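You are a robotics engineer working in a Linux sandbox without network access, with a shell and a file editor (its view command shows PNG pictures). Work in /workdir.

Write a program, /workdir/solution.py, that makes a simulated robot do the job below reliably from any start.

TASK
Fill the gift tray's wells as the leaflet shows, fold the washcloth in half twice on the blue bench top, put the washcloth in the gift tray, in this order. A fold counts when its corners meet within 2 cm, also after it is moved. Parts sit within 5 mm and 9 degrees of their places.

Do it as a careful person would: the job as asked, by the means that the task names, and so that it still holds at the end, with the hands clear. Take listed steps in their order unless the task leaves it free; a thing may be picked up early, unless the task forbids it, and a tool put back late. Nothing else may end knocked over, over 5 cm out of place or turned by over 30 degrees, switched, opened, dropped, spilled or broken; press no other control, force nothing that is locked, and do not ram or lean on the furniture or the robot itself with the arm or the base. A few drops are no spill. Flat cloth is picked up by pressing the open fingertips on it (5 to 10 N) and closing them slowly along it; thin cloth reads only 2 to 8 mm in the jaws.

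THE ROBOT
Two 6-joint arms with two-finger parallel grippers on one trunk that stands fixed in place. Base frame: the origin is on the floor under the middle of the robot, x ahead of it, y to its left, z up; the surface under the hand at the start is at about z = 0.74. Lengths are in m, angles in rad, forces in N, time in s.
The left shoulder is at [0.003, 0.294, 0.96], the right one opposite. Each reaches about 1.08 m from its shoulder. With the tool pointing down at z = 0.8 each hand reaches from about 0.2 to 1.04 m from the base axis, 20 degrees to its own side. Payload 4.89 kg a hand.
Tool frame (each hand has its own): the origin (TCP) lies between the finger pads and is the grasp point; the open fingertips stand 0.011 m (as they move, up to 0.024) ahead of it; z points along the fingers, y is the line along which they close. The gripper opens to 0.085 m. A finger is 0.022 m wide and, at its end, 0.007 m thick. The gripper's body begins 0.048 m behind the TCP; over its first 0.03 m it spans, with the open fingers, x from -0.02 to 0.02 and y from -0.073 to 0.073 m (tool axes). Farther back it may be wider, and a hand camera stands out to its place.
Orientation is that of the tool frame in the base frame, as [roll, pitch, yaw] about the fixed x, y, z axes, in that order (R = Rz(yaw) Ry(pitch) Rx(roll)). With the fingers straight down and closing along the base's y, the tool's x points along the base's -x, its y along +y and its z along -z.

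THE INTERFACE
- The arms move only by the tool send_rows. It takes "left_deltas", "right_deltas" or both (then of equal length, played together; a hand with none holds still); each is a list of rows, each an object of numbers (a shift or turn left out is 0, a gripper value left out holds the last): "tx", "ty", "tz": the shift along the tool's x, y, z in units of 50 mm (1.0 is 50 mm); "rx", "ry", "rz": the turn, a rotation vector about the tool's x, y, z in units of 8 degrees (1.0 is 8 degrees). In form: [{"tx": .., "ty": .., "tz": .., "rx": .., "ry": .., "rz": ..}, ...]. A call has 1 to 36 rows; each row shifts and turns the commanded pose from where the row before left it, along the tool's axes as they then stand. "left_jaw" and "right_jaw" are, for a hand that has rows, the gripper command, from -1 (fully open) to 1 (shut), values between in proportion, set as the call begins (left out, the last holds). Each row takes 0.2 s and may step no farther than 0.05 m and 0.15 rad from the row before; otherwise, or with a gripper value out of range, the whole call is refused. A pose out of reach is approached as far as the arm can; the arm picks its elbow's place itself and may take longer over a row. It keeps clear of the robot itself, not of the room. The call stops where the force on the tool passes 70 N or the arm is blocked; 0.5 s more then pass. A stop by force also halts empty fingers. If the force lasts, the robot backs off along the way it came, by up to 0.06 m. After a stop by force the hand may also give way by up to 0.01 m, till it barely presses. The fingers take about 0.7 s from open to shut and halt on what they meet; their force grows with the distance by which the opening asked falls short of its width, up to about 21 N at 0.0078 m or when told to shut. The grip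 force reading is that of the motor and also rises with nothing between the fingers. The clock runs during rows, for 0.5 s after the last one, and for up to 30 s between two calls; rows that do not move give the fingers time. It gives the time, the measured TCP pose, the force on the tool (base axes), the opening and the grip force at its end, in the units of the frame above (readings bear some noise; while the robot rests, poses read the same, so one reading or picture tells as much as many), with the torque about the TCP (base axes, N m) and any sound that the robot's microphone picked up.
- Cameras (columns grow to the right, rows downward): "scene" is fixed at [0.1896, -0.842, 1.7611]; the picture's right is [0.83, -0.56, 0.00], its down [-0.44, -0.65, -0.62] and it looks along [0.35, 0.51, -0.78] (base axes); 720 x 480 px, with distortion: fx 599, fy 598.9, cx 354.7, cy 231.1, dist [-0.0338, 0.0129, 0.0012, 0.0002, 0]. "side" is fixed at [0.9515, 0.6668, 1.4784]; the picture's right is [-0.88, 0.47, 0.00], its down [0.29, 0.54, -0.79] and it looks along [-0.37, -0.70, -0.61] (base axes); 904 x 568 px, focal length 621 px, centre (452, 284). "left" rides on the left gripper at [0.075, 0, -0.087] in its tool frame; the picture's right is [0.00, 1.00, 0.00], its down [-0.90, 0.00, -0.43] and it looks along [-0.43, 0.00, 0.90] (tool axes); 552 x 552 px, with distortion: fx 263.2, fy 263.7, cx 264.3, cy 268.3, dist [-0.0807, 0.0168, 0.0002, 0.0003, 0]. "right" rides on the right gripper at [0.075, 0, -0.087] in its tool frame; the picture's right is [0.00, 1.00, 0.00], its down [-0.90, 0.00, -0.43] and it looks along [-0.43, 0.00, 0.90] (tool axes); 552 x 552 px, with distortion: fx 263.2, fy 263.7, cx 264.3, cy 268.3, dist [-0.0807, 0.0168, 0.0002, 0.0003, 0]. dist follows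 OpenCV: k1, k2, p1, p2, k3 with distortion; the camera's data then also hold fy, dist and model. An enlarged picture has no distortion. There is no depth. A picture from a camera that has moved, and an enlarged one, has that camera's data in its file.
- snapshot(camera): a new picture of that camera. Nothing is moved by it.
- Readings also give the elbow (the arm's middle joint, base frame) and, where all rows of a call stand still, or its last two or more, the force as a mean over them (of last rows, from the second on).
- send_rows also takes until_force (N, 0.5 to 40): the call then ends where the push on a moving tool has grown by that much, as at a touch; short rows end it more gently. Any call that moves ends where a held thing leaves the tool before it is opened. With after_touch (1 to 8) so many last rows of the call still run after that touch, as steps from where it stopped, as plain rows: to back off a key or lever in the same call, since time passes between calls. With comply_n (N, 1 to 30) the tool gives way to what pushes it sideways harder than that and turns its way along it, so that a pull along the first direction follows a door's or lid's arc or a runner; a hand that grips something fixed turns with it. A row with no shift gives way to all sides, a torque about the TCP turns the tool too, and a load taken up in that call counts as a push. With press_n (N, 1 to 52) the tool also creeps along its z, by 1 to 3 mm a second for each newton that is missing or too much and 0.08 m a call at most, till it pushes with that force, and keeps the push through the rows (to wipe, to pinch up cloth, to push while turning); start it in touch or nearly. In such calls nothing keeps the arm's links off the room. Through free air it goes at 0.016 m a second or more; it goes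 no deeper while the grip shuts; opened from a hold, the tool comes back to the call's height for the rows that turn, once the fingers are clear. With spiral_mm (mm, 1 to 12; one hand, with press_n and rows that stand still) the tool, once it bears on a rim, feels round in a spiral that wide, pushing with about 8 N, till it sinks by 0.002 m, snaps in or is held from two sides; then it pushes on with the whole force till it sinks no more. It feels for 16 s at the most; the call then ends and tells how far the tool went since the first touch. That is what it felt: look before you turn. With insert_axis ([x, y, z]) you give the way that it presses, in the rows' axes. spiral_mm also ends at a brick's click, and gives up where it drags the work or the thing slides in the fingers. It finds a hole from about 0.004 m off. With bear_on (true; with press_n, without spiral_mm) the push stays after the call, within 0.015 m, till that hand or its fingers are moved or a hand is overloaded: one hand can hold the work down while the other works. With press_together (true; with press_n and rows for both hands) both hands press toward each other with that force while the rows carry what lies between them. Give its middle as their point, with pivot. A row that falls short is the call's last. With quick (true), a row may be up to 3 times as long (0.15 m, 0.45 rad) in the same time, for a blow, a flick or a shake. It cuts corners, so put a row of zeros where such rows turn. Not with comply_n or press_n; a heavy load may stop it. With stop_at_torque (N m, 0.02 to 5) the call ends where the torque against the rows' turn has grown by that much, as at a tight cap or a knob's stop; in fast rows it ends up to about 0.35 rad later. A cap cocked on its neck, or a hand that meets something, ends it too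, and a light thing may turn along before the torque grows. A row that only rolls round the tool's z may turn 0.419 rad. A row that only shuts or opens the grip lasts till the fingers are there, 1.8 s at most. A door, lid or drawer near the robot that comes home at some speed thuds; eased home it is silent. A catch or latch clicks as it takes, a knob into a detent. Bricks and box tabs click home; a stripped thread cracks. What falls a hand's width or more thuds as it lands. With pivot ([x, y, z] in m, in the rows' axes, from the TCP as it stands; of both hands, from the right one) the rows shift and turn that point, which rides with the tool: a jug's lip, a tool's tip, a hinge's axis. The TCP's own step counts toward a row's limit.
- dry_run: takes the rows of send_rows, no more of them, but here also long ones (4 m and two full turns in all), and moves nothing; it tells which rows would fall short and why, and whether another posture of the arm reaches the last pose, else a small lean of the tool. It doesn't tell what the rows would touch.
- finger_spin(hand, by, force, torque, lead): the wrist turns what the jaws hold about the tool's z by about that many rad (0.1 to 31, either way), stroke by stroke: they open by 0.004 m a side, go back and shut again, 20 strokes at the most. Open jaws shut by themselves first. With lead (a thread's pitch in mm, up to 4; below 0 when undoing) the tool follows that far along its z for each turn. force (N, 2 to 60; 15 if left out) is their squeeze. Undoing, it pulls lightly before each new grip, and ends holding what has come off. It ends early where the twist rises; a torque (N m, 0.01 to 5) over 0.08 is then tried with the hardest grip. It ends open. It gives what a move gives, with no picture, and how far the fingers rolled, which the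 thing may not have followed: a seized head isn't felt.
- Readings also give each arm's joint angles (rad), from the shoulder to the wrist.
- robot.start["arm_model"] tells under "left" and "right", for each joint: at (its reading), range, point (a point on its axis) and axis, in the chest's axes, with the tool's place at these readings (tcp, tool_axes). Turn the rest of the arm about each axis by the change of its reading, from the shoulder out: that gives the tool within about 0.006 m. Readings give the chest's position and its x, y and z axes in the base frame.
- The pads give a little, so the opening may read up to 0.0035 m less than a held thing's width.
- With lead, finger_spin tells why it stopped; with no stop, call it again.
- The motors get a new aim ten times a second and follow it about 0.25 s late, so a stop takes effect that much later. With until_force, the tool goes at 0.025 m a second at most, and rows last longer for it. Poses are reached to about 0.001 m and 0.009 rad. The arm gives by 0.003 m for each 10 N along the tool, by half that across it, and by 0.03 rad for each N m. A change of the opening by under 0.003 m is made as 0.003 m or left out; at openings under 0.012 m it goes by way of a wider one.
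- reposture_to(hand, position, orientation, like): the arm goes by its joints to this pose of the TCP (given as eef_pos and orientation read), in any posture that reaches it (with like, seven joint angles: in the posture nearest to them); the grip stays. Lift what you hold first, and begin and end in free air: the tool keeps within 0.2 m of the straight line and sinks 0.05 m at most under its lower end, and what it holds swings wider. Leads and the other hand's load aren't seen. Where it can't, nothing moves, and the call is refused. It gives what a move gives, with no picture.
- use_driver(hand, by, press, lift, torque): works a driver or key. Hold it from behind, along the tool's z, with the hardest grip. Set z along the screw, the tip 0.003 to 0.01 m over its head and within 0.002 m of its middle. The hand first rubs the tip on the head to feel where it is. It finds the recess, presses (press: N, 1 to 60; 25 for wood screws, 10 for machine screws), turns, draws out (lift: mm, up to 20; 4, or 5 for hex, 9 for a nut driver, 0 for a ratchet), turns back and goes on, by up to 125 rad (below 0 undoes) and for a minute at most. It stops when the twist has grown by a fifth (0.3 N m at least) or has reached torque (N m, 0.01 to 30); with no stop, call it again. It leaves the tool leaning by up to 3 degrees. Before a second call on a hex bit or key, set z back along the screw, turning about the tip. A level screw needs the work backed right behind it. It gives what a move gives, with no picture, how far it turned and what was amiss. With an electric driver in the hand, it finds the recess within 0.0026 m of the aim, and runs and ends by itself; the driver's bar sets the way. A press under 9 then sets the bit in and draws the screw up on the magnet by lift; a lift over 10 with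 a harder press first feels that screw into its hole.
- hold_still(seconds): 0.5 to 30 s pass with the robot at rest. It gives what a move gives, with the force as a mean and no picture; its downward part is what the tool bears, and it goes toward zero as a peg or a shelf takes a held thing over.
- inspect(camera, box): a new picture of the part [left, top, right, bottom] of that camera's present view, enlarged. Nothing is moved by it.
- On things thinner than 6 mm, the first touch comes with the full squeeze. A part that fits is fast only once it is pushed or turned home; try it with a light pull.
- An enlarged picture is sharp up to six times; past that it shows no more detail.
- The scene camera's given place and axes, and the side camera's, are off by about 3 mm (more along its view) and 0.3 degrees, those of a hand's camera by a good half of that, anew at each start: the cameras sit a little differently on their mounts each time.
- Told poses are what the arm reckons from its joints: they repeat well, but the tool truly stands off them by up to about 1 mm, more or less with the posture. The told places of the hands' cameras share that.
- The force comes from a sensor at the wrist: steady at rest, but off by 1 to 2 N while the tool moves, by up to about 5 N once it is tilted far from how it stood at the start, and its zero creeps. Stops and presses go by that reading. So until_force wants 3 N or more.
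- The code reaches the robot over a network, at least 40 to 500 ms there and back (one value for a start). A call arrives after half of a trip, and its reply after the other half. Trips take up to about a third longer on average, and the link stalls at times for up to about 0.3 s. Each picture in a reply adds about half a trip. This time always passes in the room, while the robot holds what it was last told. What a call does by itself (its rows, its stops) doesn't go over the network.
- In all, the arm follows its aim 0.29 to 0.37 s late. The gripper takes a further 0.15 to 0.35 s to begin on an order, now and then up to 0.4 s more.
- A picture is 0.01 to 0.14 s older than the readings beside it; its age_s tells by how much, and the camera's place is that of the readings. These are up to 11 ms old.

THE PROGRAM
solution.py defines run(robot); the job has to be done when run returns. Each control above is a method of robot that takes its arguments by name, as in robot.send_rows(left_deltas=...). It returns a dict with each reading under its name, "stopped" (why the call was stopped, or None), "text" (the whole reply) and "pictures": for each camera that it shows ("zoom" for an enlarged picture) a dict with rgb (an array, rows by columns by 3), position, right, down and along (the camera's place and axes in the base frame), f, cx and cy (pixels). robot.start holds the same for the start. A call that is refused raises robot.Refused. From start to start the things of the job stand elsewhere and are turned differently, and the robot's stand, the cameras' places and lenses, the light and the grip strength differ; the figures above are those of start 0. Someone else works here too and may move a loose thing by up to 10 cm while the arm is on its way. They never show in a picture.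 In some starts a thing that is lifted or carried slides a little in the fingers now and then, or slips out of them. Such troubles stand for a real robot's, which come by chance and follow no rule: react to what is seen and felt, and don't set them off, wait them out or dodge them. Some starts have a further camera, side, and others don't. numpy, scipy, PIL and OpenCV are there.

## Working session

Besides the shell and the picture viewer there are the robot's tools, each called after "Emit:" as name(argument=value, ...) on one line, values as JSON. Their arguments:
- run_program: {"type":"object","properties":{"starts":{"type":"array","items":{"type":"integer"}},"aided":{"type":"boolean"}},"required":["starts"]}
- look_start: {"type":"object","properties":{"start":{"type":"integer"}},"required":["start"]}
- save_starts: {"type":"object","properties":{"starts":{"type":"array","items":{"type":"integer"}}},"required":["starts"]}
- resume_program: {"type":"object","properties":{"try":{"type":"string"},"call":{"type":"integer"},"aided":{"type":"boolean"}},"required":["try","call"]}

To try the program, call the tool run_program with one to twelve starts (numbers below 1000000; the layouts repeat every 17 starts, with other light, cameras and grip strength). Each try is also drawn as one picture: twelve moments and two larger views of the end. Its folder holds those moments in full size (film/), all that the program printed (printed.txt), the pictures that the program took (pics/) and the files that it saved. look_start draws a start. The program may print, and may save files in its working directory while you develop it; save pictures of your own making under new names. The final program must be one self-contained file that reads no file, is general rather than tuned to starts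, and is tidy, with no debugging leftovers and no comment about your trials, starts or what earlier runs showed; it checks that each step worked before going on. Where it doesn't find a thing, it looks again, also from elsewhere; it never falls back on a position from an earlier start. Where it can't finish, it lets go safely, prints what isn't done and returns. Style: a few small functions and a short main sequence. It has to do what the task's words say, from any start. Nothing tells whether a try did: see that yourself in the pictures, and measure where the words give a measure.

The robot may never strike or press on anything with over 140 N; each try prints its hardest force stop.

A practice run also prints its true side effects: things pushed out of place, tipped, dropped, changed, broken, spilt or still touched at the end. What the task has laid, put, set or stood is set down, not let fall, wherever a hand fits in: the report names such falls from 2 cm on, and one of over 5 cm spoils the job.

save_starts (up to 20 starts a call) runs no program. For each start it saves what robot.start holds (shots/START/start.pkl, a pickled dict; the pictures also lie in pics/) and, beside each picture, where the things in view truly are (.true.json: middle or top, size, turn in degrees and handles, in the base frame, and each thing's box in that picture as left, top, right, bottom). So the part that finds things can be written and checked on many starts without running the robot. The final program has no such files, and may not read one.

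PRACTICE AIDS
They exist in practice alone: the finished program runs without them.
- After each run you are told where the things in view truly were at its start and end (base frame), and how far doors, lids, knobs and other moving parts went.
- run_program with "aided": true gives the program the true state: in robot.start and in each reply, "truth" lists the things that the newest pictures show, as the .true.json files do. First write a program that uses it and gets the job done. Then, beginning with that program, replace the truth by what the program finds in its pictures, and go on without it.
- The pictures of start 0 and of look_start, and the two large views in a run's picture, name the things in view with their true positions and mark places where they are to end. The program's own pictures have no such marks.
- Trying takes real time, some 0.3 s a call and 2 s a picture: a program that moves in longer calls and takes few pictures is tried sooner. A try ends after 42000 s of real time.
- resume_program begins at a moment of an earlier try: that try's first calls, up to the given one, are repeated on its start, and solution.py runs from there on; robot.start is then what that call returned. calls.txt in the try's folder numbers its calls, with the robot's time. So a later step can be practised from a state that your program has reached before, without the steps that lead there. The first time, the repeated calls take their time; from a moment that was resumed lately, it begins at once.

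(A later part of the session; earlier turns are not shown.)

Emit:
run_program(starts=[3033,3034,3035,3036,3037,3038,3039,3040,3041,3042,3043,3044])

```text
start 3033: the program ran to its end; ended at 652 s after 322 calls; force stops 0; side effects: none; picture: runs/039_start3033/film.png
truly, at the start (base frame, m): gift tray middle [0.835, -0.302, 0.756], turned 77.0 degrees; shampoo miniature middle [0.804, 0.331, 0.784], turned -96.0 degrees; cologne miniature middle [0.844, 0.239, 0.784], turned -106.0 degrees; lotion miniature middle [0.661, 0.295, 0.784], turned -179.0 degrees; bath salt jar middle [0.688, 0.369, 0.766], turned -107.0 degrees; face cream jar middle [0.723, 0.512, 0.766], turned -85.0 degrees; body scrub jar middle [0.694, 0.439, 0.766], turned 29.0 degrees; washcloth middle [0.825, 0.083, 0.743], its own corners [[0.669, 0.199, 0.743], [0.71, -0.073, 0.743], [0.984, -0.033, 0.743], [0.942, 0.242, 0.744]], 100% lying open; blue bench top top [0.93, 0.0, 0.74], turned 90.0 degrees; gift tray top [0.896, -0.316, 0.745], turned 77.0 degrees
truly, at the end (base frame, m): gift tray middle [0.831, -0.305, 0.756], turned 76.0 degrees; shampoo miniature middle [0.699, -0.335, 0.789], turned 77.0 degrees; cologne miniature middle [0.714, -0.276, 0.789], turned 76.0 degrees; lotion miniature middle [0.728, -0.218, 0.789], turned 77.0 degrees; bath salt jar middle [0.758, -0.349, 0.771], turned 78.0 degrees; face cream jar middle [0.77, -0.288, 0.771], turned 76.0 degrees; body scrub jar middle [0.786, -0.231, 0.771], turned 76.0 degrees; washcloth middle [0.89, -0.316, 0.757], its own corners [[0.813, -0.357, 0.77], [0.813, -0.368, 0.748], [0.815, -0.37, 0.757], [0.81, -0.369, 0.763]], 26% lying open; blue bench top top [0.93, 0.0, 0.74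], turned 90.0 degrees; gift tray top [0.892, -0.32, 0.745], turned 76.0 degrees

start 3034: the program ran to its end; ended at 460 s after 241 calls; force stops 0; side effects: none; picture: runs/039_start3034/film.png
truly, at the start (base frame, m): gift tray middle [0.706, -0.44, 0.756], turned -43.0 degrees; shampoo miniature middle [0.738, 0.401, 0.784], turned 89.0 degrees; cologne miniature middle [0.535, 0.064, 0.784], turned 117.0 degrees; lotion miniature middle [0.666, 0.13, 0.784], turned -119.0 degrees; bath salt jar middle [0.576, 0.144, 0.766], turned -24.0 degrees; face cream jar middle [0.71, 0.213, 0.766], turned 80.0 degrees; body scrub jar middle [0.569, 0.242, 0.766], turned -158.0 degrees; washcloth middle [0.71, -0.096, 0.743], its own corners [[0.534, -0.012, 0.743], [0.626, -0.272, 0.743], [0.888, -0.181, 0.743], [0.797, 0.082, 0.744]], 100% lying open; blue bench top top [0.83, -0.1, 0.74], turned 90.0 degrees; gift tray top [0.664, -0.486, 0.745], turned -43.0 degrees
truly, at the end (base frame, m): gift tray middle [0.708, -0.437, 0.756], turned -44.0 degrees; shampoo miniature middle [0.751, -0.307, 0.789], turned -45.0 degrees; cologne miniature middle [0.793, -0.35, 0.789], turned -43.0 degrees; lotion miniature middle [0.837, -0.39, 0.789], turned -45.0 degrees; bath salt jar middle [0.709, -0.351, 0.771], turned -46.0 degrees; face cream jar middle [0.752, -0.392, 0.771], turned -43.0 degrees; body scrub jar middle [0.794, -0.434, 0.771], turned -45.0 degrees; washcloth middle [0.659, -0.483, 0.759], its own corners [[0.655, -0.569, 0.769], [0.666, -0.574, 0.748], [0.667, -0.574, 0.756], [0.669, -0.576, 0.762]], 25% lying open; blue bench top top [0.83, -0.1, 0.74], turned 90.0 degrees; gift tray top [0.664, -0.481, 0.745],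 turned -44.0 degrees

start 3035: the program ran to its end; ended at 567 s after 260 calls; force stops 0; side effects: none; picture: runs/039_start3035/film.png
truly, at the start (base frame, m): gift tray middle [0.777, -0.426, 0.756], turned 157.0 degrees; shampoo miniature middle [0.754, 0.16, 0.784], turned -80.0 degrees; cologne miniature middle [0.655, 0.146, 0.784], turned -110.0 degrees; lotion miniature middle [0.75, 0.28, 0.784], turned 57.0 degrees; bath salt jar middle [0.828, 0.28, 0.766], turned -17.0 degrees; face cream jar middle [0.631, 0.215, 0.766], turned 175.0 degrees; body scrub jar middle [0.573, 0.426, 0.766], turned 56.0 degrees; washcloth middle [0.71, -0.02, 0.743], its own corners [[0.546, 0.085, 0.743], [0.604, -0.184, 0.743], [0.876, -0.127, 0.743], [0.819, 0.145, 0.744]], 100% lying open; blue bench top top [0.83, -0.05, 0.74], turned 90.0 degrees; gift tray top [0.802, -0.368, 0.745], turned 157.0 degrees
truly, at the end (base frame, m): gift tray middle [0.777, -0.426, 0.756], turned 157.0 degrees; shampoo miniature middle [0.786, -0.563, 0.789], turned 158.0 degrees; cologne miniature middle [0.731, -0.54, 0.789], turned 157.0 degrees; lotion miniature middle [0.674, -0.515, 0.789], turned 157.0 degrees; bath salt jar middle [0.808, -0.507, 0.771], turned 158.0 degrees; face cream jar middle [0.754, -0.482, 0.771], turned 157.0 degrees; body scrub jar middle [0.697, -0.46, 0.771], turned 157.0 degrees; washcloth middle [0.798, -0.375, 0.76], its own corners [[0.828, -0.449, 0.767], [0.838, -0.455, 0.748], [0.842, -0.455, 0.756], [0.843, -0.455, 0.763]], 24% lying open; blue bench top top [0.83, -0.05, 0.74], turned 90.0 degrees; gift tray top [0.802, -0.368, 0.745], turned 157.0 degrees

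start 3036: the program ran to its end; ended at 651 s after 305 calls; force stops 0; side effects: none; picture: runs/039_start3036/film.png
truly, at the start (base frame, m): gift tray middle [0.587, -0.38, 0.756], turned -8.0 degrees; shampoo miniature middle [0.877, 0.333, 0.784], turned -30.0 degrees; cologne miniature middle [0.728, 0.356, 0.784], turned -122.0 degrees; lotion miniature middle [0.518, 0.384, 0.784], turned 87.0 degrees; bath salt jar middle [0.816, 0.424, 0.766], turned -155.0 degrees; face cream jar middle [0.683, 0.494, 0.766], turned 22.0 degrees; body scrub jar middle [0.673, 0.246, 0.766], turned -43.0 degrees; washcloth middle [0.598, -0.007, 0.743], its own corners [[0.433, 0.096, 0.743], [0.495, -0.172, 0.743], [0.766, -0.111, 0.743], [0.704, 0.16, 0.744]], 100% lying open; blue bench top top [0.73, 0.0, 0.74], turned 90.0 degrees; gift tray top [0.578, -0.442, 0.745], turned -8.0 degrees; leaflet middle [0.883, 0.017, 0.873], turned -89.0 degrees
truly, at the end (base frame, m): gift tray middle [0.584, -0.378, 0.756], turned -8.0 degrees; shampoo miniature middle [0.542, -0.248, 0.789], turned -7.0 degrees; cologne miniature middle [0.6, -0.256, 0.789], turned -12.0 degrees; lotion miniature middle [0.661, -0.266, 0.789], turned -10.0 degrees; bath salt jar middle [0.534, -0.31, 0.771], turned -4.0 degrees; face cream jar middle [0.593, -0.317, 0.771], turned -9.0 degrees; body scrub jar middle [0.653, -0.324, 0.771], turned -10.0 degrees; washcloth middle [0.573, -0.436, 0.761], its own corners [[0.533, -0.365, 0.768], [0.522, -0.363, 0.748], [0.521, -0.362, 0.756], [0.52, -0.361, 0.762]], 23% lying open; blue bench top top [0.73, 0.0, 0.74], turned 90.0 degrees; gift tray top [0.576, -0.44, 0.745], turned -8.0 degrees

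start 3037: the program ran to its end; ended at 677 s after 340 calls; force stops 0; side effects: none; picture: runs/039_start3037/film.png
truly, at the start (base frame, m): gift tray middle [0.814, -0.359, 0.756], turned -53.0 degrees; shampoo miniature middle [0.696, 0.26, 0.784], turned -87.0 degrees; cologne miniature middle [0.802, 0.494, 0.784], turned 107.0 degrees; lotion miniature middle [0.642, 0.313, 0.784], turned 68.0 degrees; bath salt jar middle [0.851, 0.314, 0.766], turned -19.0 degrees; face cream jar middle [0.774, 0.28, 0.766], turned 162.0 degrees; body scrub jar middle [0.886, 0.389, 0.766], turned 17.0 degrees; washcloth middle [0.713, 0.058, 0.743], its own corners [[0.559, 0.177, 0.743], [0.593, -0.096, 0.743], [0.869, -0.063, 0.743], [0.836, 0.213, 0.744]], 100% lying open; blue bench top top [0.88, 0.05, 0.74], turned 90.0 degrees; gift tray top [0.765, -0.397, 0.745], turned -53.0 degrees
truly, at the end (base frame, m): gift tray middle [0.814, -0.359, 0.756], turned -53.0 degrees; shampoo miniature middle [0.875, -0.236, 0.789], turned -52.0 degrees; cologne miniature middle [0.911, -0.286, 0.789], turned -52.0 degrees; lotion miniature middle [0.948, -0.333, 0.789], turned -56.0 degrees; bath salt jar middle [0.828, -0.273, 0.771], turned -53.0 degrees; face cream jar middle [0.864, -0.321, 0.771], turned -54.0 degrees; body scrub jar middle [0.9, -0.37, 0.771], turned -50.0 degrees; washcloth middle [0.759, -0.401, 0.758], its own corners [[0.754, -0.483, 0.771], [0.754, -0.491, 0.748], [0.759, -0.494, 0.757], [0.76, -0.496, 0.764]], 25% lying open; blue bench top top [0.88, 0.05, 0.74], turned 90.0 degrees; gift tray top [0.765, -0.397, 0.745], turned -53.0 degrees

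start 3038: the program ran to its end; ended at 535 s after 278 calls; force stops 0; side effects: none; picture: runs/039_start3038/film.png
truly, at the start (base frame, m): gift tray middle [0.675, -0.471, 0.756], turned 136.0 degrees; shampoo miniature middle [0.815, 0.19, 0.784], turned -142.0 degrees; cologne miniature middle [0.798, 0.383, 0.784], turned -73.0 degrees; lotion miniature middle [0.641, 0.342, 0.784], turned -166.0 degrees; bath salt jar middle [0.608, 0.147, 0.766], turned -112.0 degrees; face cream jar middle [0.538, 0.314, 0.766], turned 57.0 degrees; body scrub jar middle [0.781, 0.255, 0.766], turned 7.0 degrees; washcloth middle [0.704, -0.021, 0.743], its own corners [[0.539, 0.082, 0.743], [0.6, -0.186, 0.743], [0.871, -0.125, 0.743], [0.811, 0.146, 0.744]], 100% lying open; blue bench top top [0.78, -0.1, 0.74], turned 90.0 degrees; gift tray top [0.718, -0.426, 0.745], turned 136.0 degrees
truly, at the end (base frame, m): gift tray middle [0.679, -0.47, 0.756], turned 135.0 degrees; shampoo miniature middle [0.636, -0.598, 0.789], turned 135.0 degrees; cologne miniature middle [0.594, -0.555, 0.789], turned 135.0 degrees; lotion miniature middle [0.552, -0.513, 0.789], turned 137.0 degrees; bath salt jar middle [0.679, -0.556, 0.771], turned 134.0 degrees; face cream jar middle [0.636, -0.513, 0.771], turned 133.0 degrees; body scrub jar middle [0.593, -0.47, 0.771], turned 136.0 degrees; washcloth middle [0.72, -0.429, 0.757], its own corners [[0.716, -0.512, 0.77], [0.724, -0.522, 0.748], [0.723, -0.524, 0.758], [0.723, -0.523, 0.764]], 26% lying open; blue bench top top [0.78, -0.1, 0.74], turned 90.0 degrees; gift tray top [0.724, -0.426, 0.745], turned 135.0 degrees

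start 3039: the program ran to its end; ended at 551 s after 284 calls; force stops 0; side effects: none; picture: runs/039_start3039/film.png
truly, at the start (base frame, m): gift tray middle [0.752, -0.518, 0.756], turned -168.0 degrees; shampoo miniature middle [0.747, 0.211, 0.784], turned -40.0 degrees; cologne miniature middle [0.855, 0.144, 0.784], turned 28.0 degrees; lotion miniature middle [0.675, 0.137, 0.784], turned 100.0 degrees; bath salt jar middle [0.574, 0.087, 0.766], turned -29.0 degrees; face cream jar middle [0.629, 0.209, 0.766], turned 112.0 degrees; body scrub jar middle [0.543, 0.257, 0.766], turned -51.0 degrees; washcloth middle [0.66, -0.12, 0.743], its own corners [[0.496, -0.015, 0.743], [0.554, -0.284, 0.743], [0.826, -0.227, 0.743], [0.769, 0.045, 0.744]], 100% lying open; blue bench top top [0.78, -0.15, 0.74], turned 90.0 degrees; gift tray top [0.739, -0.457, 0.745], turned -168.0 degrees
truly, at the end (base frame, m): gift tray middle [0.752, -0.518, 0.756], turned -168.0 degrees; shampoo miniature middle [0.835, -0.625, 0.789], turned -168.0 degrees; cologne miniature middle [0.778, -0.638, 0.789], turned -168.0 degrees; lotion miniature middle [0.719, -0.65, 0.789], turned -170.0 degrees; bath salt jar middle [0.823, -0.567, 0.771], turned -168.0 degrees; face cream jar middle [0.764, -0.579, 0.771], turned -168.0 degrees; body scrub jar middle [0.707, -0.592, 0.771], turned -171.0 degrees; washcloth middle [0.739, -0.454, 0.761], its own corners [[0.674, -0.403, 0.766], [0.671, -0.403, 0.748], [0.663, -0.405, 0.754], [0.659, -0.404, 0.76]], 24% lying open; blue bench top top [0.78, -0.15, 0.74], turned 90.0 degrees; gift tray top [0.739, -0.457, 0.745], turned -168.0 degrees

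start 3040: the program ran to its end; ended at 651 s after 305 calls; force stops 0; side effects: none; picture: runs/039_start3040/film.png
truly, at the start (base frame, m): gift tray middle [0.76, -0.404, 0.756], turned 143.0 degrees; shampoo miniature middle [0.617, 0.393, 0.784], turned 83.0 degrees; cologne miniature middle [0.852, 0.345, 0.784], turned -88.0 degrees; lotion miniature middle [0.958, 0.147, 0.784], turned -55.0 degrees; bath salt jar middle [0.785, 0.179, 0.766], turned 62.0 degrees; face cream jar middle [0.62, 0.162, 0.766], turned 1.0 degrees; body scrub jar middle [0.644, 0.26, 0.766], turned 108.0 degrees; washcloth middle [0.712, -0.013, 0.743], its own corners [[0.549, 0.093, 0.743], [0.606, -0.176, 0.743], [0.878, -0.12, 0.743], [0.821, 0.152, 0.744]], 100% lying open; blue bench top top [0.88, -0.05, 0.74], turned 90.0 degrees; gift tray top [0.798, -0.354, 0.745], turned 143.0 degrees
truly, at the end (base frame, m): gift tray middle [0.756, -0.404, 0.756], turned 142.0 degrees; shampoo miniature middle [0.728, -0.537, 0.789], turned 142.0 degrees; cologne miniature middle [0.682, -0.499, 0.789], turned 138.0 degrees; lotion miniature middle [0.633, -0.463, 0.789], turned 142.0 degrees; bath salt jar middle [0.765, -0.489, 0.771], turned 143.0 degrees; face cream jar middle [0.717, -0.454, 0.771], turned 145.0 degrees; body scrub jar middle [0.67, -0.415, 0.771], turned 144.0 degrees; washcloth middle [0.791, -0.356, 0.757], its own corners [[0.798, -0.438, 0.77], [0.805, -0.446, 0.748], [0.806, -0.446, 0.757], [0.808, -0.449, 0.764]], 26% lying open; blue bench top top [0.88, -0.05, 0.74], turned 90.0 degrees; gift tray top [0.795, -0.354, 0.745], turned 142.0 degrees

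start 3041: the program ran to its end; ended at 690 s after 360 calls; force stops 0; side effects: none; picture: runs/039_start3041/film.png
truly, at the start (base frame, m): gift tray middle [0.805, -0.43, 0.756], turned 172.0 degrees; shampoo miniature middle [0.689, 0.249, 0.784], turned -13.0 degrees; cologne miniature middle [0.76, 0.185, 0.784], turned -43.0 degrees; lotion miniature middle [0.72, 0.352, 0.784], turned -45.0 degrees; bath salt jar middle [0.59, 0.273, 0.766], turned -119.0 degrees; face cream jar middle [0.944, 0.354, 0.766], turned 53.0 degrees; body scrub jar middle [0.634, 0.34, 0.766], turned -2.0 degrees; washcloth middle [0.76, -0.02, 0.743], its own corners [[0.596, 0.085, 0.743], [0.654, -0.184, 0.743], [0.926, -0.127, 0.743], [0.869, 0.145, 0.744]], 100% lying open; blue bench top top [0.88, -0.05, 0.74], turned 90.0 degrees; gift tray top [0.814, -0.368, 0.745], turned 172.0 degrees
truly, at the end (base frame, m): gift tray middle [0.806, -0.425, 0.756], turned 173.0 degrees; shampoo miniature middle [0.85, -0.553, 0.789], turned 172.0 degrees; cologne miniature middle [0.79, -0.547, 0.789], turned 172.0 degrees; lotion miniature middle [0.731, -0.538, 0.789], turned 173.0 degrees; bath salt jar middle [0.856, -0.495, 0.771], turned 170.0 degrees; face cream jar middle [0.798, -0.487, 0.771], turned 168.0 degrees; body scrub jar middle [0.738, -0.478, 0.771], turned 169.0 degrees; washcloth middle [0.809, -0.368, 0.757], its own corners [[0.863, -0.429, 0.771], [0.87, -0.439, 0.748], [0.872, -0.439, 0.757], [0.874, -0.439, 0.764]], 26% lying open; blue bench top top [0.88, -0.05, 0.74], turned 90.0 degrees; gift tray top [0.814, -0.363, 0.745], turned 173.0 degrees

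start 3042: the program ran to its end; ended at 600 s after 317 calls; force stops 0; side effects: none; picture: runs/039_start3042/film.png
truly, at the start (base frame, m): gift tray middle [0.788, -0.347, 0.756], turned -49.0 degrees; shampoo miniature middle [0.78, 0.278, 0.784], turned 165.0 degrees; cologne miniature middle [0.587, 0.336, 0.784], turned -143.0 degrees; lotion miniature middle [0.608, 0.485, 0.784], turned 52.0 degrees; bath salt jar middle [0.699, 0.426, 0.766], turned 80.0 degrees; face cream jar middle [0.792, 0.413, 0.766], turned 43.0 degrees; body scrub jar middle [0.903, 0.329, 0.766], turned -131.0 degrees; washcloth middle [0.784, 0.036, 0.743], its own corners [[0.621, 0.142, 0.743], [0.678, -0.127, 0.743], [0.95, -0.071, 0.743], [0.893, 0.201, 0.744]], 100% lying open; blue bench top top [0.88, 0.05, 0.74], turned 90.0 degrees; gift tray top [0.741, -0.388, 0.745], turned -49.0 degrees
truly, at the end (base frame, m): gift tray middle [0.788, -0.347, 0.756], turned -49.0 degrees; shampoo miniature middle [0.841, -0.221, 0.789], turned -50.0 degrees; cologne miniature middle [0.88, -0.267, 0.789], turned -48.0 degrees; lotion miniature middle [0.92, -0.312, 0.789], turned -48.0 degrees; bath salt jar middle [0.797, -0.261, 0.771], turned -48.0 degrees; face cream jar middle [0.835, -0.307, 0.771], turned -48.0 degrees; body scrub jar middle [0.874, -0.351, 0.771], turned -47.0 degrees; washcloth middle [0.737, -0.391, 0.757], its own corners [[0.73, -0.475, 0.771], [0.733, -0.486, 0.748], [0.737, -0.485, 0.757], [0.735, -0.486, 0.763]], 27% lying open; blue bench top top [0.88, 0.05, 0.74], turned 90.0 degrees; gift tray top [0.741, -0.388, 0.745], turned -49.0 degrees

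start 3043: the program ran to its end; ended at 527 s after 268 calls; force stops 0; side effects: none; picture: runs/039_start3043/film.png
truly, at the start (base frame, m): gift tray middle [0.673, -0.572, 0.756], turned 25.0 degrees; shampoo miniature middle [0.632, 0.351, 0.784], turned -135.0 degrees; cologne miniature middle [0.771, 0.072, 0.756], turned -7.0 degrees; lotion miniature middle [0.497, 0.083, 0.784], turned -68.0 degrees; bath salt jar middle [0.648, 0.069, 0.766], turned 149.0 degrees; face cream jar middle [0.722, 0.238, 0.766], turned -10.0 degrees; body scrub jar middle [0.675, 0.134, 0.766], turned 168.0 degrees; washcloth middle [0.643, -0.131, 0.743], its own corners [[0.495, -0.004, 0.743], [0.516, -0.278, 0.743], [0.793, -0.258, 0.743], [0.772, 0.018, 0.744]], 100% lying open; blue bench top top [0.73, -0.15, 0.74], turned 90.0 degrees; gift tray top [0.699, -0.628, 0.745], turned 25.0 degrees; leaflet middle [0.938, -0.033, 0.873], turned -92.0 degrees
truly, at the end (base frame, m): gift tray middle [0.675, -0.57, 0.756], turned 24.0 degrees; shampoo miniature middle [0.572, -0.484, 0.789], turned 25.0 degrees; cologne miniature middle [0.626, -0.457, 0.789], turned 24.0 degrees; lotion miniature middle [0.68, -0.434, 0.789], turned 24.0 degrees; bath salt jar middle [0.596, -0.538, 0.771], turned 23.0 degrees; face cream jar middle [0.65, -0.512, 0.771], turned 26.0 degrees; body scrub jar middle [0.706, -0.487, 0.771], turned 23.0 degrees; washcloth middle [0.703, -0.623, 0.757], its own corners [[0.624, -0.589, 0.77], [0.615, -0.594, 0.748], [0.615, -0.594, 0.757], [0.61, -0.592, 0.763]], 26% lying open; blue bench top top [0.73, -0.15, 0.74], turned 90.0 degrees; gift tray top [0.701, -0.627, 0.745], turned 24.0 degrees

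start 3044: the program ran to its end; ended at 517 s after 246 calls; force stops 0; side effects: none; picture: runs/039_start3044/film.png
truly, at the start (base frame, m): gift tray middle [0.78, -0.505, 0.756], turned -100.0 degrees; shampoo miniature middle [0.709, 0.177, 0.784], turned 104.0 degrees; cologne miniature middle [0.691, 0.349, 0.784], turned -42.0 degrees; lotion miniature middle [0.584, 0.061, 0.784], turned -156.0 degrees; bath salt jar middle [0.656, 0.1, 0.766], turned -91.0 degrees; face cream jar middle [0.538, 0.153, 0.766], turned -90.0 degrees; body scrub jar middle [0.904, 0.225, 0.766], turned 43.0 degrees; washcloth middle [0.71, -0.12, 0.743], its own corners [[0.546, -0.015, 0.743], [0.604, -0.284, 0.743], [0.876, -0.227, 0.743], [0.819, 0.045, 0.744]], 100% lying open; blue bench top top [0.83, -0.15, 0.74], turned 90.0 degrees; gift tray top [0.719, -0.494, 0.745], turned -100.0 degrees
truly, at the end (base frame, m): gift tray middle [0.777, -0.501, 0.756], turned -101.0 degrees; shampoo miniature middle [0.908, -0.467, 0.789], turned -101.0 degrees; cologne miniature middle [0.898, -0.524, 0.789], turned -101.0 degrees; lotion miniature middle [0.886, -0.583, 0.789], turned -101.0 degrees; bath salt jar middle [0.848, -0.453, 0.771], turned -101.0 degrees; face cream jar middle [0.839, -0.513, 0.771], turned -102.0 degrees; body scrub jar middle [0.826, -0.572, 0.771], turned -102.0 degrees; washcloth middle [0.712, -0.485, 0.757], its own corners [[0.641, -0.531, 0.772], [0.636, -0.54, 0.748], [0.635, -0.542, 0.757], [0.634, -0.542, 0.763]], 26% lying open; blue bench top top [0.83, -0.15, 0.74], turned 90.0 degrees; gift tray top [0.715, -0.489, 0.745], turned -101.0 degrees
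```

```bash
cd /workdir && cmp solution.py dev/solution_039.py && echo same && wc -l solution.py && ls runs | tail -15 && for d in runs/039_*; do echo "== $d"; cat $d/printed.txt; wc -l < $d/calls.txt; done; ls runs/039_* | head -30
```

```text
same
1097 solution.py
036_start3028
037_start3017
038_start2019
039_start3033
039_start3034
039_start3035
039_start3036
039_start3037
039_start3038
039_start3039
039_start3040
039_start3041
039_start3042
039_start3043
039_start3044
== runs/039_start3033
322
== runs/039_start3034
241
== runs/039_start3035
260
== runs/039_start3036
305
== runs/039_start3037
340
== runs/039_start3038
278
== runs/039_start3039
284
== runs/039_start3040
305
== runs/039_start3041
360
== runs/039_start3042
317
== runs/039_start3043
268
== runs/039_start3044
246
runs/039_start3033:
calls.txt
film
film.png
pics
printed.txt
solution.py

runs/039_start3034:
calls.txt
film
film.png
pics
printed.txt
solution.py

runs/039_start3035:
calls.txt
film
film.png
pics
printed.txt
solution.py

runs/039_start3036:
calls.txt
film
film.png
pics
printed.txt
```

```bash
cd /workdir && sed -n 1,420p solution.py
```

```text
"""Fill the gift tray as the leaflet shows, fold the washcloth twice and lay it in the tray.

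A pose is [x, y, z, yaw, lean x, lean y]. At yaw 0 the fingers point down with the camera toward
the robot; the lean is the level direction the fingers tip toward, its length the angle.
"""
from dataclasses import dataclass, replace
from itertools import chain, product

import cv2
import numpy as np
from scipy.optimize import least_squares
from scipy.spatial.transform import Rotation

BENCH = 0.74
TIP = 0.023                     # from the TCP to the ends of nearly shut fingers
OPEN = 0.085
SIDE = {"left": 1, "right": -1}
WRIST_RANGE = 3.0


class Trouble(Exception):
    """A step that can't be finished."""


# ---------------------------------------------------------------- geometry

def toward(angle):
    return np.array([np.cos(angle), np.sin(angle)])


def angle_of(vector):
    return np.arctan2(vector[1], vector[0])


def wrap(angle, period=2 * np.pi):
    return (angle + period / 2) % period - period / 2


def turned(points, angle):
    c, s = np.cos(angle), np.sin(angle)
    return np.asarray(points) @ np.array([[c, s], [-s, c]])


def pose(xy, z, yaw, lean=(0, 0)):
    return np.array([*xy, z, yaw, *lean], float)


def raised(at, z):
    return pose(at[:2], z, at[3], at[4:])


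def axes(at):
    turn = Rotation.from_rotvec([at[5], -at[4], 0]) * Rotation.from_euler("z", at[3])
    return turn.as_matrix() * [-1, 1, -1]


def pose_with(position, tool_axes):
    fingers = tool_axes[:, 2]
    lean = toward(angle_of(fingers)) * np.arccos(np.clip(-fingers[2], -1, 1))
    back = Rotation.from_rotvec([-lean[1], lean[0], 0]).apply(-tool_axes[:, 0])
    return np.array([*position, angle_of(back), *lean])


def tip_pose(xy, z, yaw, lean=(0, 0)):
    """The pose that puts the fingertips, not the TCP, at this place."""
    at = pose(xy, z, yaw, lean)
    at[:3] -= TIP * axes(at)[:, 2]
    return at


def arm_plane(hand, at):
    """The heading of the arm, and its wrist as seen from the shoulder."""
    wrist = at[:3] - 0.242 * axes(at)[:, 2] - [0.06, 0.42 * SIDE[hand], 0.96]
    return angle_of(wrist) + SIDE[hand] * np.arcsin(0.133 / max(np.hypot(*wrist[:2]), 0.14)), wrist


def spare_reach(hand, at):
    heading, wrist = arm_plane(hand, at)
    out = np.append(toward(heading), 0)
    link = np.cross(np.cross([0, 0, 1], out), axes(at)[:, 2])
    joint = wrist + 0.1 * link / np.linalg.norm(link)
    return 0.80 - np.hypot(joint @ out, joint[2])


def twist(hand, at):
    """How far the wrist has to turn from its middle."""
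    return abs(wrap(at[3] - arm_plane(hand, at)[0]))


def in_wrist_range(hand, at, limit=WRIST_RANGE):
    """The same pose, with its yaw written the way round that the wrist can turn."""
    heading = arm_plane(hand, at)[0]
    return pose(at[:2], at[2], heading + np.clip(wrap(at[3] - heading), -limit, limit), at[4:])


def outward(hand, xy):
    return angle_of(np.subtract(xy, [0.06, 0.42 * SIDE[hand]]))


def leaned_to_reach(hand, at, ahead=0):
    """The pose, tipped away from the shoulder as far as reaching it needs, about a point ahead of the TCP."""
    at, pivot = at.copy(), at[:3] + ahead * axes(at)[:, 2]
    while spare_reach(hand, at) < 0 and np.hypot(*at[4:]) < 0.9:
        at[4:] += 0.05 * toward(outward(hand, at[:2]))
        at[:3] = pivot - ahead * axes(at)[:, 2]
    return at


# ---------------------------------------------------------------- the arms

PARK = {hand: pose((0.52, 0.56 * side), 1.15, 0) for hand, side in SIDE.items()}


class Rig:
    """The two arms and their cameras."""

    def __init__(self, robot):
        self.robot, self.reading = robot, robot.start
        self.mount = {hand: np.zeros(6) for hand in SIDE}
        self.tint, self.last_look = {}, {}

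    def pose(self, hand):
        at = pose_with(self.reading[hand + "_eef_pos"],
                       Rotation.from_euler("xyz", self.reading[hand + "_orientation"]).as_matrix())
        return in_wrist_range(hand, at, np.pi)

    def gap(self, hand):
        return self.reading[hand + "_finger_gap"]

    def rows(self, hand, path, step):
        rows, here = [], self.pose(hand)
        for goal in (in_wrist_range(hand, at) for at in path):
            way = goal - here
            count = max(np.linalg.norm(way[:3]) / step, (abs(way[3]) + np.hypot(*way[4:])) / 0.135, 1)
            for there in np.linspace(here, goal, int(np.ceil(count)) + 1)[1:]:
                shift = axes(here).T @ (there - here)[:3] / 0.05
                turn = Rotation.from_matrix(axes(here).T @ axes(there)).as_rotvec() / np.radians(8)
                rows.append(dict(zip(("tx", "ty", "tz", "rx", "ry", "rz"), map(float, [*shift, *turn]))))
                here = there
        return rows

    def move(self, paths, step=0.045, gap=None, still=0, **options):
        """Lead each hand along its list of poses; tells why it was stopped, if it was."""
        rows = {hand: self.rows(hand, path, step) for hand, path in paths.items()}
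        count = max(map(len, rows.values())) + still
        if gap is not None:
            options.update({hand + "_jaw": float(1 - 2 * gap / OPEN) for hand in paths})
        for first in range(0, count, 36):
            deltas = {hand + "_deltas": (some + [{"tx": 0.0}] * (count - len(some)))[first:first + 36]
                      for hand, some in rows.items()}
            self.reading = self.robot.send_rows(**deltas, **options)
            if self.reading["stopped"]:
                break
        return self.reading["stopped"]

    def go(self, hand, *path, **options):
        return self.move({hand: path}, **options)

    def grip(self, hands, gap, still=1, **options):
        return self.move({hand: [] for hand in hands}, gap=gap, still=still, **options)

    def approach(self, hand, at, **options):
        """Go there while the other arm stands back."""
        return self.move({**{other: [PARK[other]] for other in SIDE}, hand: [leaned_to_reach(hand, at)]}, **options)

    def rise(self, hands, z):
        paths = {hand: [leaned_to_reach(hand, raised(self.pose(hand), z))] for hand in hands}
        return self.move(paths, step=0.03)

    def look(self, hand):
        picture = self.robot.snapshot(camera=hand)["pictures"][hand]
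        if hand not in self.tint:
            self.tint[hand] = bench_tint(View(picture, self.mount[hand]))
        view = View(picture, self.mount[hand], self.tint[hand])
        self.last_look[hand] = view, self.pose(hand)
        return view

    def zoom(self, hand, spot, size):
        """An enlarged picture that shows this many metres round a spot."""
        (view, then), now = self.last_look[hand], self.pose(hand)
        spot = then[:3] + axes(then) @ axes(now).T @ (spot - now[:3])
        half = min(view.scale(spot) * size / 2, 200)
        middle = np.clip(view.pixels(spot), half, len(view.rgb) - half)
        reply = self.robot.inspect(camera=hand, box=[int(edge) for edge in (*(middle - half), *(middle + half))])
        return View(reply["pictures"]["zoom"], self.mount[hand], self.tint[hand])


# ---------------------------------------------------------------- pictures

# Colours as they differ from the bench's, in the plane of log(r/g) and log(b/g):
# the direction in degrees, its tolerance, and the least and greatest distance.
COLOURS = {
    "pink": (12, 13, 0.33, 9), "blue": (147, 30, 0.15, 9), "yellow": (-75, 12, 0.4, 9),
    "purple": (42, 15, 0.2, 9), "green": (-122, 25, 0.22, 9), "red": (-13, 11, 0.45, 9),
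    "cloth": (-47, 12, 0.72, 9), "tray": (-47, 16, 0.14, 0.72), "wood": (-48, 14, 0.42, 0.72),
    "bench": (0, 180, 0, 0.09),
}
FAN = toward(np.linspace(0, 2 * np.pi, 32, endpoint=False))


def tints(rgb):
    level = np.log(cv2.GaussianBlur(rgb.astype(np.float32), (0, 0), 0.7) + 4)
    return level[..., [0, 2]] - level[..., [1]]


class View:
    """One picture, freed of distortion, with the place of its camera."""

    def __init__(self, picture, mount, bench=0):
        self.focal = np.array([picture["f"], picture.get("fy", picture["f"])])
        self.middle = np.array([picture["cx"], picture["cy"]])
        lens = np.vstack([np.column_stack([np.diag(self.focal), self.middle]), [0, 0, 1]])
        self.rgb = cv2.undistort(picture["rgb"], lens, np.array(picture.get("dist", np.zeros(5))))
        self.tint = tints(self.rgb) - bench
        self.told = np.array([picture[key] for key in ("position", "right", "down", "along")])
        self.remount(mount)

    def remount(self, mount):
        self.place = self.told[0] + mount[:3] @ self.told[1:]
        self.axes = Rotation.from_rotvec(mount[3:]).as_matrix() @ self.told[1:]

    def pixels(self, points):
        seen = (points - self.place) @ self.axes.T
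        return seen[..., :2] / np.maximum(seen[..., 2:], 0.01) * self.focal + self.middle

    def hit(self, pixels, z):
        """Where the rays through these pixels meet the level plane z."""
        rays = ((pixels - self.middle) / self.focal) @ self.axes[:2] + self.axes[2]
        return self.place[:2] + rays[..., :2] * (z - self.place[2]) / np.minimum(rays[..., 2:], -0.05)

    def scale(self, point):
        """Pixels to the metre at this point."""
        return self.focal[0] / max((point - self.place) @ self.axes[2], 0.01)

    def sample(self, image, points):
        where = self.pixels(points).astype(np.float32)
        return cv2.remap(image.astype(np.float32), where[..., 0], where[..., 1], cv2.INTER_LINEAR)

    def mask(self, colour):
        hue, tolerance, least, most = COLOURS[colour]
        off = wrap(np.degrees(np.arctan2(self.tint[..., 1], self.tint[..., 0])) - hue, 360)
        size = np.linalg.norm(self.tint, axis=2)
        found = (abs(off) <= tolerance) & (size > least) & (size < most) & (self.rgb.max(2) > 40)
        return cv2.morphologyEx(found.astype(np.uint8), cv2.MORPH_OPEN, np.ones((3, 3)))

    def blobs(self, mask, bridge=0, most=5):
        """The pixels of each patch, the largest first; patches this many metres apart count as one."""
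        width = 1 + int(bridge * self.focal[0] / (self.place[2] - BENCH))
        count, labels = cv2.connectedComponents(cv2.dilate(mask, np.ones((width, width))))
        labels *= mask
        sizes = np.bincount(labels.ravel(), minlength=count)
        return [np.argwhere(labels == i)[:, ::-1] for i in 1 + np.argsort(-sizes[1:])[:most] if sizes[i] > 15]


def bench_tint(view):
    """The tint of the bench: the commonest among the bluer half of what lies in front of the robot."""
    ground = np.mgrid[0.55:0.85:60j, -0.5:0.5:200j, BENCH:BENCH:1j].T[0]
    tint = view.sample(view.tint, ground)[view.sample(view.rgb[..., 1], ground) > 50]
    middle = np.median(tint[tint @ [-1, 1] > np.median(tint @ [-1, 1])], 0)
    return np.median(tint[np.linalg.norm(tint - middle, axis=1) < 0.1], 0)


def fit_outline(view, blob, body, guess):
    """Fit a convex body, given as body(values), to a patch that may lack a bit; gives values and misfit."""
    extent = (blob @ FAN).max(0) + 0.5
    pixel = 1 / view.scale(body(np.array(guess)).points().mean(0))

    def errors(values):
        error = (view.pixels(body(values).points()) @ FAN).max(0) - extent
        return (error - np.clip(np.median(error), -1, 1.5)) * pixel

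    rough = least_squares(errors, guess, loss="soft_l1", f_scale=0.0005, x_scale=0.01)
    fit = least_squares(errors, rough.x, loss="cauchy", f_scale=1.5 * pixel, x_scale=0.01)
    return fit.x, np.mean(abs(np.minimum(fit.fun, 0.003 + 4 * pixel)))


# ---------------------------------------------------------------- bottles and jars

@dataclass
class Kind:
    rings: list                 # radius and height of the rings that span its shape
    width: float
    height: float
    label_height: float
    grip_height: float          # of the TCP over its foot


BOTTLE = Kind([(0.016, 0.001), (0.016, 0.04), (0.016, 0.064), (0.0103, 0.088)], 0.032, 0.088, 0.051, 0.055)
JAR = Kind([(0.018, 0.001), (0.018, 0.025), (0.019, 0.04), (0.019, 0.052)], 0.038, 0.052, 0.026, 0.049)
KINDS = {"pink": BOTTLE, "blue": BOTTLE, "yellow": BOTTLE, "purple": JAR, "green": JAR, "red": JAR}
PAPER = (0.18, -0.145)          # the tint of the labels
BARE_HEIGHT = 0.036             # where both kinds show their own colour
LABEL_SPAN = 1.23               # from the middle of a label to its edge
UPRIGHT, LYING, INVERTED = 0, np.pi / 2, np.pi


@dataclass
class Part:
    colour: str
    xy: np.ndarray              # of its middle
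    z: float                    # of what it rests on
    yaw: float = 0              # the way its label faces; if it lies, the way its top does
    pitch: float = UPRIGHT

    @property
    def kind(self):
        return KINDS[self.colour]

    def frame(self):
        middle = np.array([*self.xy, self.z + (self.kind.width if self.pitch == LYING else self.kind.height) / 2])
        return middle, Rotation.from_euler("yz", [self.pitch, self.yaw]).as_matrix()

    def points(self):
        """Points on its surface, but for what a well hides."""
        middle, turn = self.frame()
        rings = [np.column_stack([r * FAN.T, np.full(32, z - self.kind.height / 2)]) for r, z in self.kind.rings]
        points = middle + np.vstack(rings) @ turn.T
        if self.z == FLOOR and self.pitch == UPRIGHT:
            points[:, 2] = np.maximum(points[:, 2], INSERT)
        return points


def find_part(views, colour, levels):
    """The part that best explains a near patch of this colour; levels(xy) lists what it may rest on."""
    fits = []
    for view, blob in ((view, blob) for view in views for blob in view.blobs(view.mask(colour), bridge=0.02)):
        spots = view.hit(blob, BENCH + 0.03)
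        if not 0.0004 < cv2.contourArea(cv2.convexHull(spots.astype(np.float32))) < 0.012:
            continue
        length = angle_of(np.linalg.eigh(np.cov(spots.T))[1][:, 1])
        for z, heading in product(levels(spots.mean(0)), ([], [length], [length + np.pi])):
            def part(values):
                return Part(colour, values[:2], z, *values[2:], pitch=LYING if heading else UPRIGHT)

            values, misfit = fit_outline(view, blob, part, [*spots.mean(0), *heading])
            misfit *= 1.3 if heading else 1
            if misfit < 0.003:
                fits.append((misfit + 0.004 * np.linalg.norm(view.place[:2] - spots.mean(0)), part(values)))
    return min(fits, key=lambda fit: fit[0], default=[None])[-1]


def lid_checked(view, part):
    """A jar's outline hardly tells its ends apart, but the seam under its lid does."""
    middle, turn = part.frame()
    ring = 0.0185 * toward(angle_of((view.place - middle) @ turn) + np.linspace(-0.6, 0.6, 40)).T

    def seam(end):
        rings = np.array([np.column_stack([ring, np.full(len(ring), end * z)]) for z in np.arange(0.009, 0.018, 3e-4)])
        profile = np.log(view.sample(view.rgb.sum(2), middle + rings @ turn.T).mean(1) + 1)
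        return np.ptp(profile[3:] - profile[:-3])

    if part.pitch == LYING and seam(-1) > seam(1):
        return replace(part, yaw=part.yaw + np.pi)
    if part.pitch == UPRIGHT and part.z != FLOOR and seam(-1) > max(3 * seam(1), 0.06):
        return replace(part, yaw=angle_of(view.place[:2] - part.xy), pitch=INVERTED)
    return part


def shows(view, part):
    """Whether much of this part's place has its colour."""
    points = part.points()
    return view.sample(view.mask(part.colour), (points[:, None] + points) / 2).mean() > 0.3


def read_label(view, part):
    """The way a standing part's label faces, and whether one of its edges is in view to make that sure."""
    facing = angle_of(view.place[:2] - part.xy)
    angles = np.radians(np.arange(-54, 55))
    ring = part.xy + part.kind.rings[1][0] * toward(facing + angles).T
    heights = [BARE_HEIGHT, *(part.kind.label_height + np.array([-0.002, 0, 0.002]))]
    tint = view.sample(view.tint, np.array([np.column_stack([ring, np.full(len(ring), part.z + z)]) for z in heights]))
    pale = (np.linalg.norm(tint[1:] - PAPER, axis=2) < np.linalg.norm(tint[1:] - tint[0], axis=2)).mean(0)
    choices = np.radians(np.arange(-180, 180))
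    errors = abs((abs(wrap(angles - choices[:, None])) < LABEL_SPAN) - pale).mean(1)
    best = angle_of(toward(choices[errors < errors.min() + 0.003]).sum(1))
    return facing + best, 0.75 < abs(best) < 1.9 and errors.min() < 0.1


# ---------------------------------------------------------------- the tray and its leaflet

FLOOR, INSERT, RIM = 0.745, 0.767, 0.772
TRAY_CORNERS = np.array([[1, 1], [-1, 1], [-1, -1], [1, -1]]) * [0.095, 0.16]
COMPARTMENT = (0, -0.062)
# x, y and radius of each well: the bottles' row, then the jars'.
WELLS = [(0.05935 * column, y, radius) for y, radius in ((0.1215, 0.0166), (0.0622, 0.0196)) for column in (-1, 0, 1)]


@dataclass
class Tray:
    """Its y axis points from the compartment to the wells."""
    xy: np.ndarray
    yaw: float

    def at(self, spots, z=None):
        xy = self.xy + turned(spots, self.yaw)
        return xy if z is None else np.concatenate([xy, np.full((*xy.shape[:-1], 1), z)], -1)

    def outside(self, xy):
        """How far points lie beyond the outline."""
        return (abs(turned(xy - self.xy, -self.yaw)) - TRAY_CORNERS[0]).max(-1)

    def points(self):
        edge = np.linspace(TRAY_CORNERS, np.roll(TRAY_CORNERS, 1, 0), 24).reshape(-1, 2)
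        return np.vstack([self.at(edge, BENCH), self.at(edge, RIM)])

    def seated(self, colour, well):
        """The part as it is to stand in this well, with its label toward the compartment."""
        return Part(colour, self.at(well[:2]), FLOOR, self.yaw - np.pi / 2)


def find_tray(view):
    fits = []
    for blob in view.blobs(view.mask("tray")):
        middle, sides, degrees = cv2.minAreaRect(view.hit(blob, INSERT).astype(np.float32))
        if 0.16 < min(sides) < 0.25 and 0.27 < max(sides) < 0.38:
            guess = np.array([*middle, np.radians(degrees + 90 * (sides[0] > sides[1]))])
            fits.append(fit_outline(view, blob, lambda v: Tray(v[:2], v[2]), guess))
    values, misfit = min(fits, key=lambda fit: fit[1], default=(None, np.inf))
    if misfit > 0.005:
        return None
```

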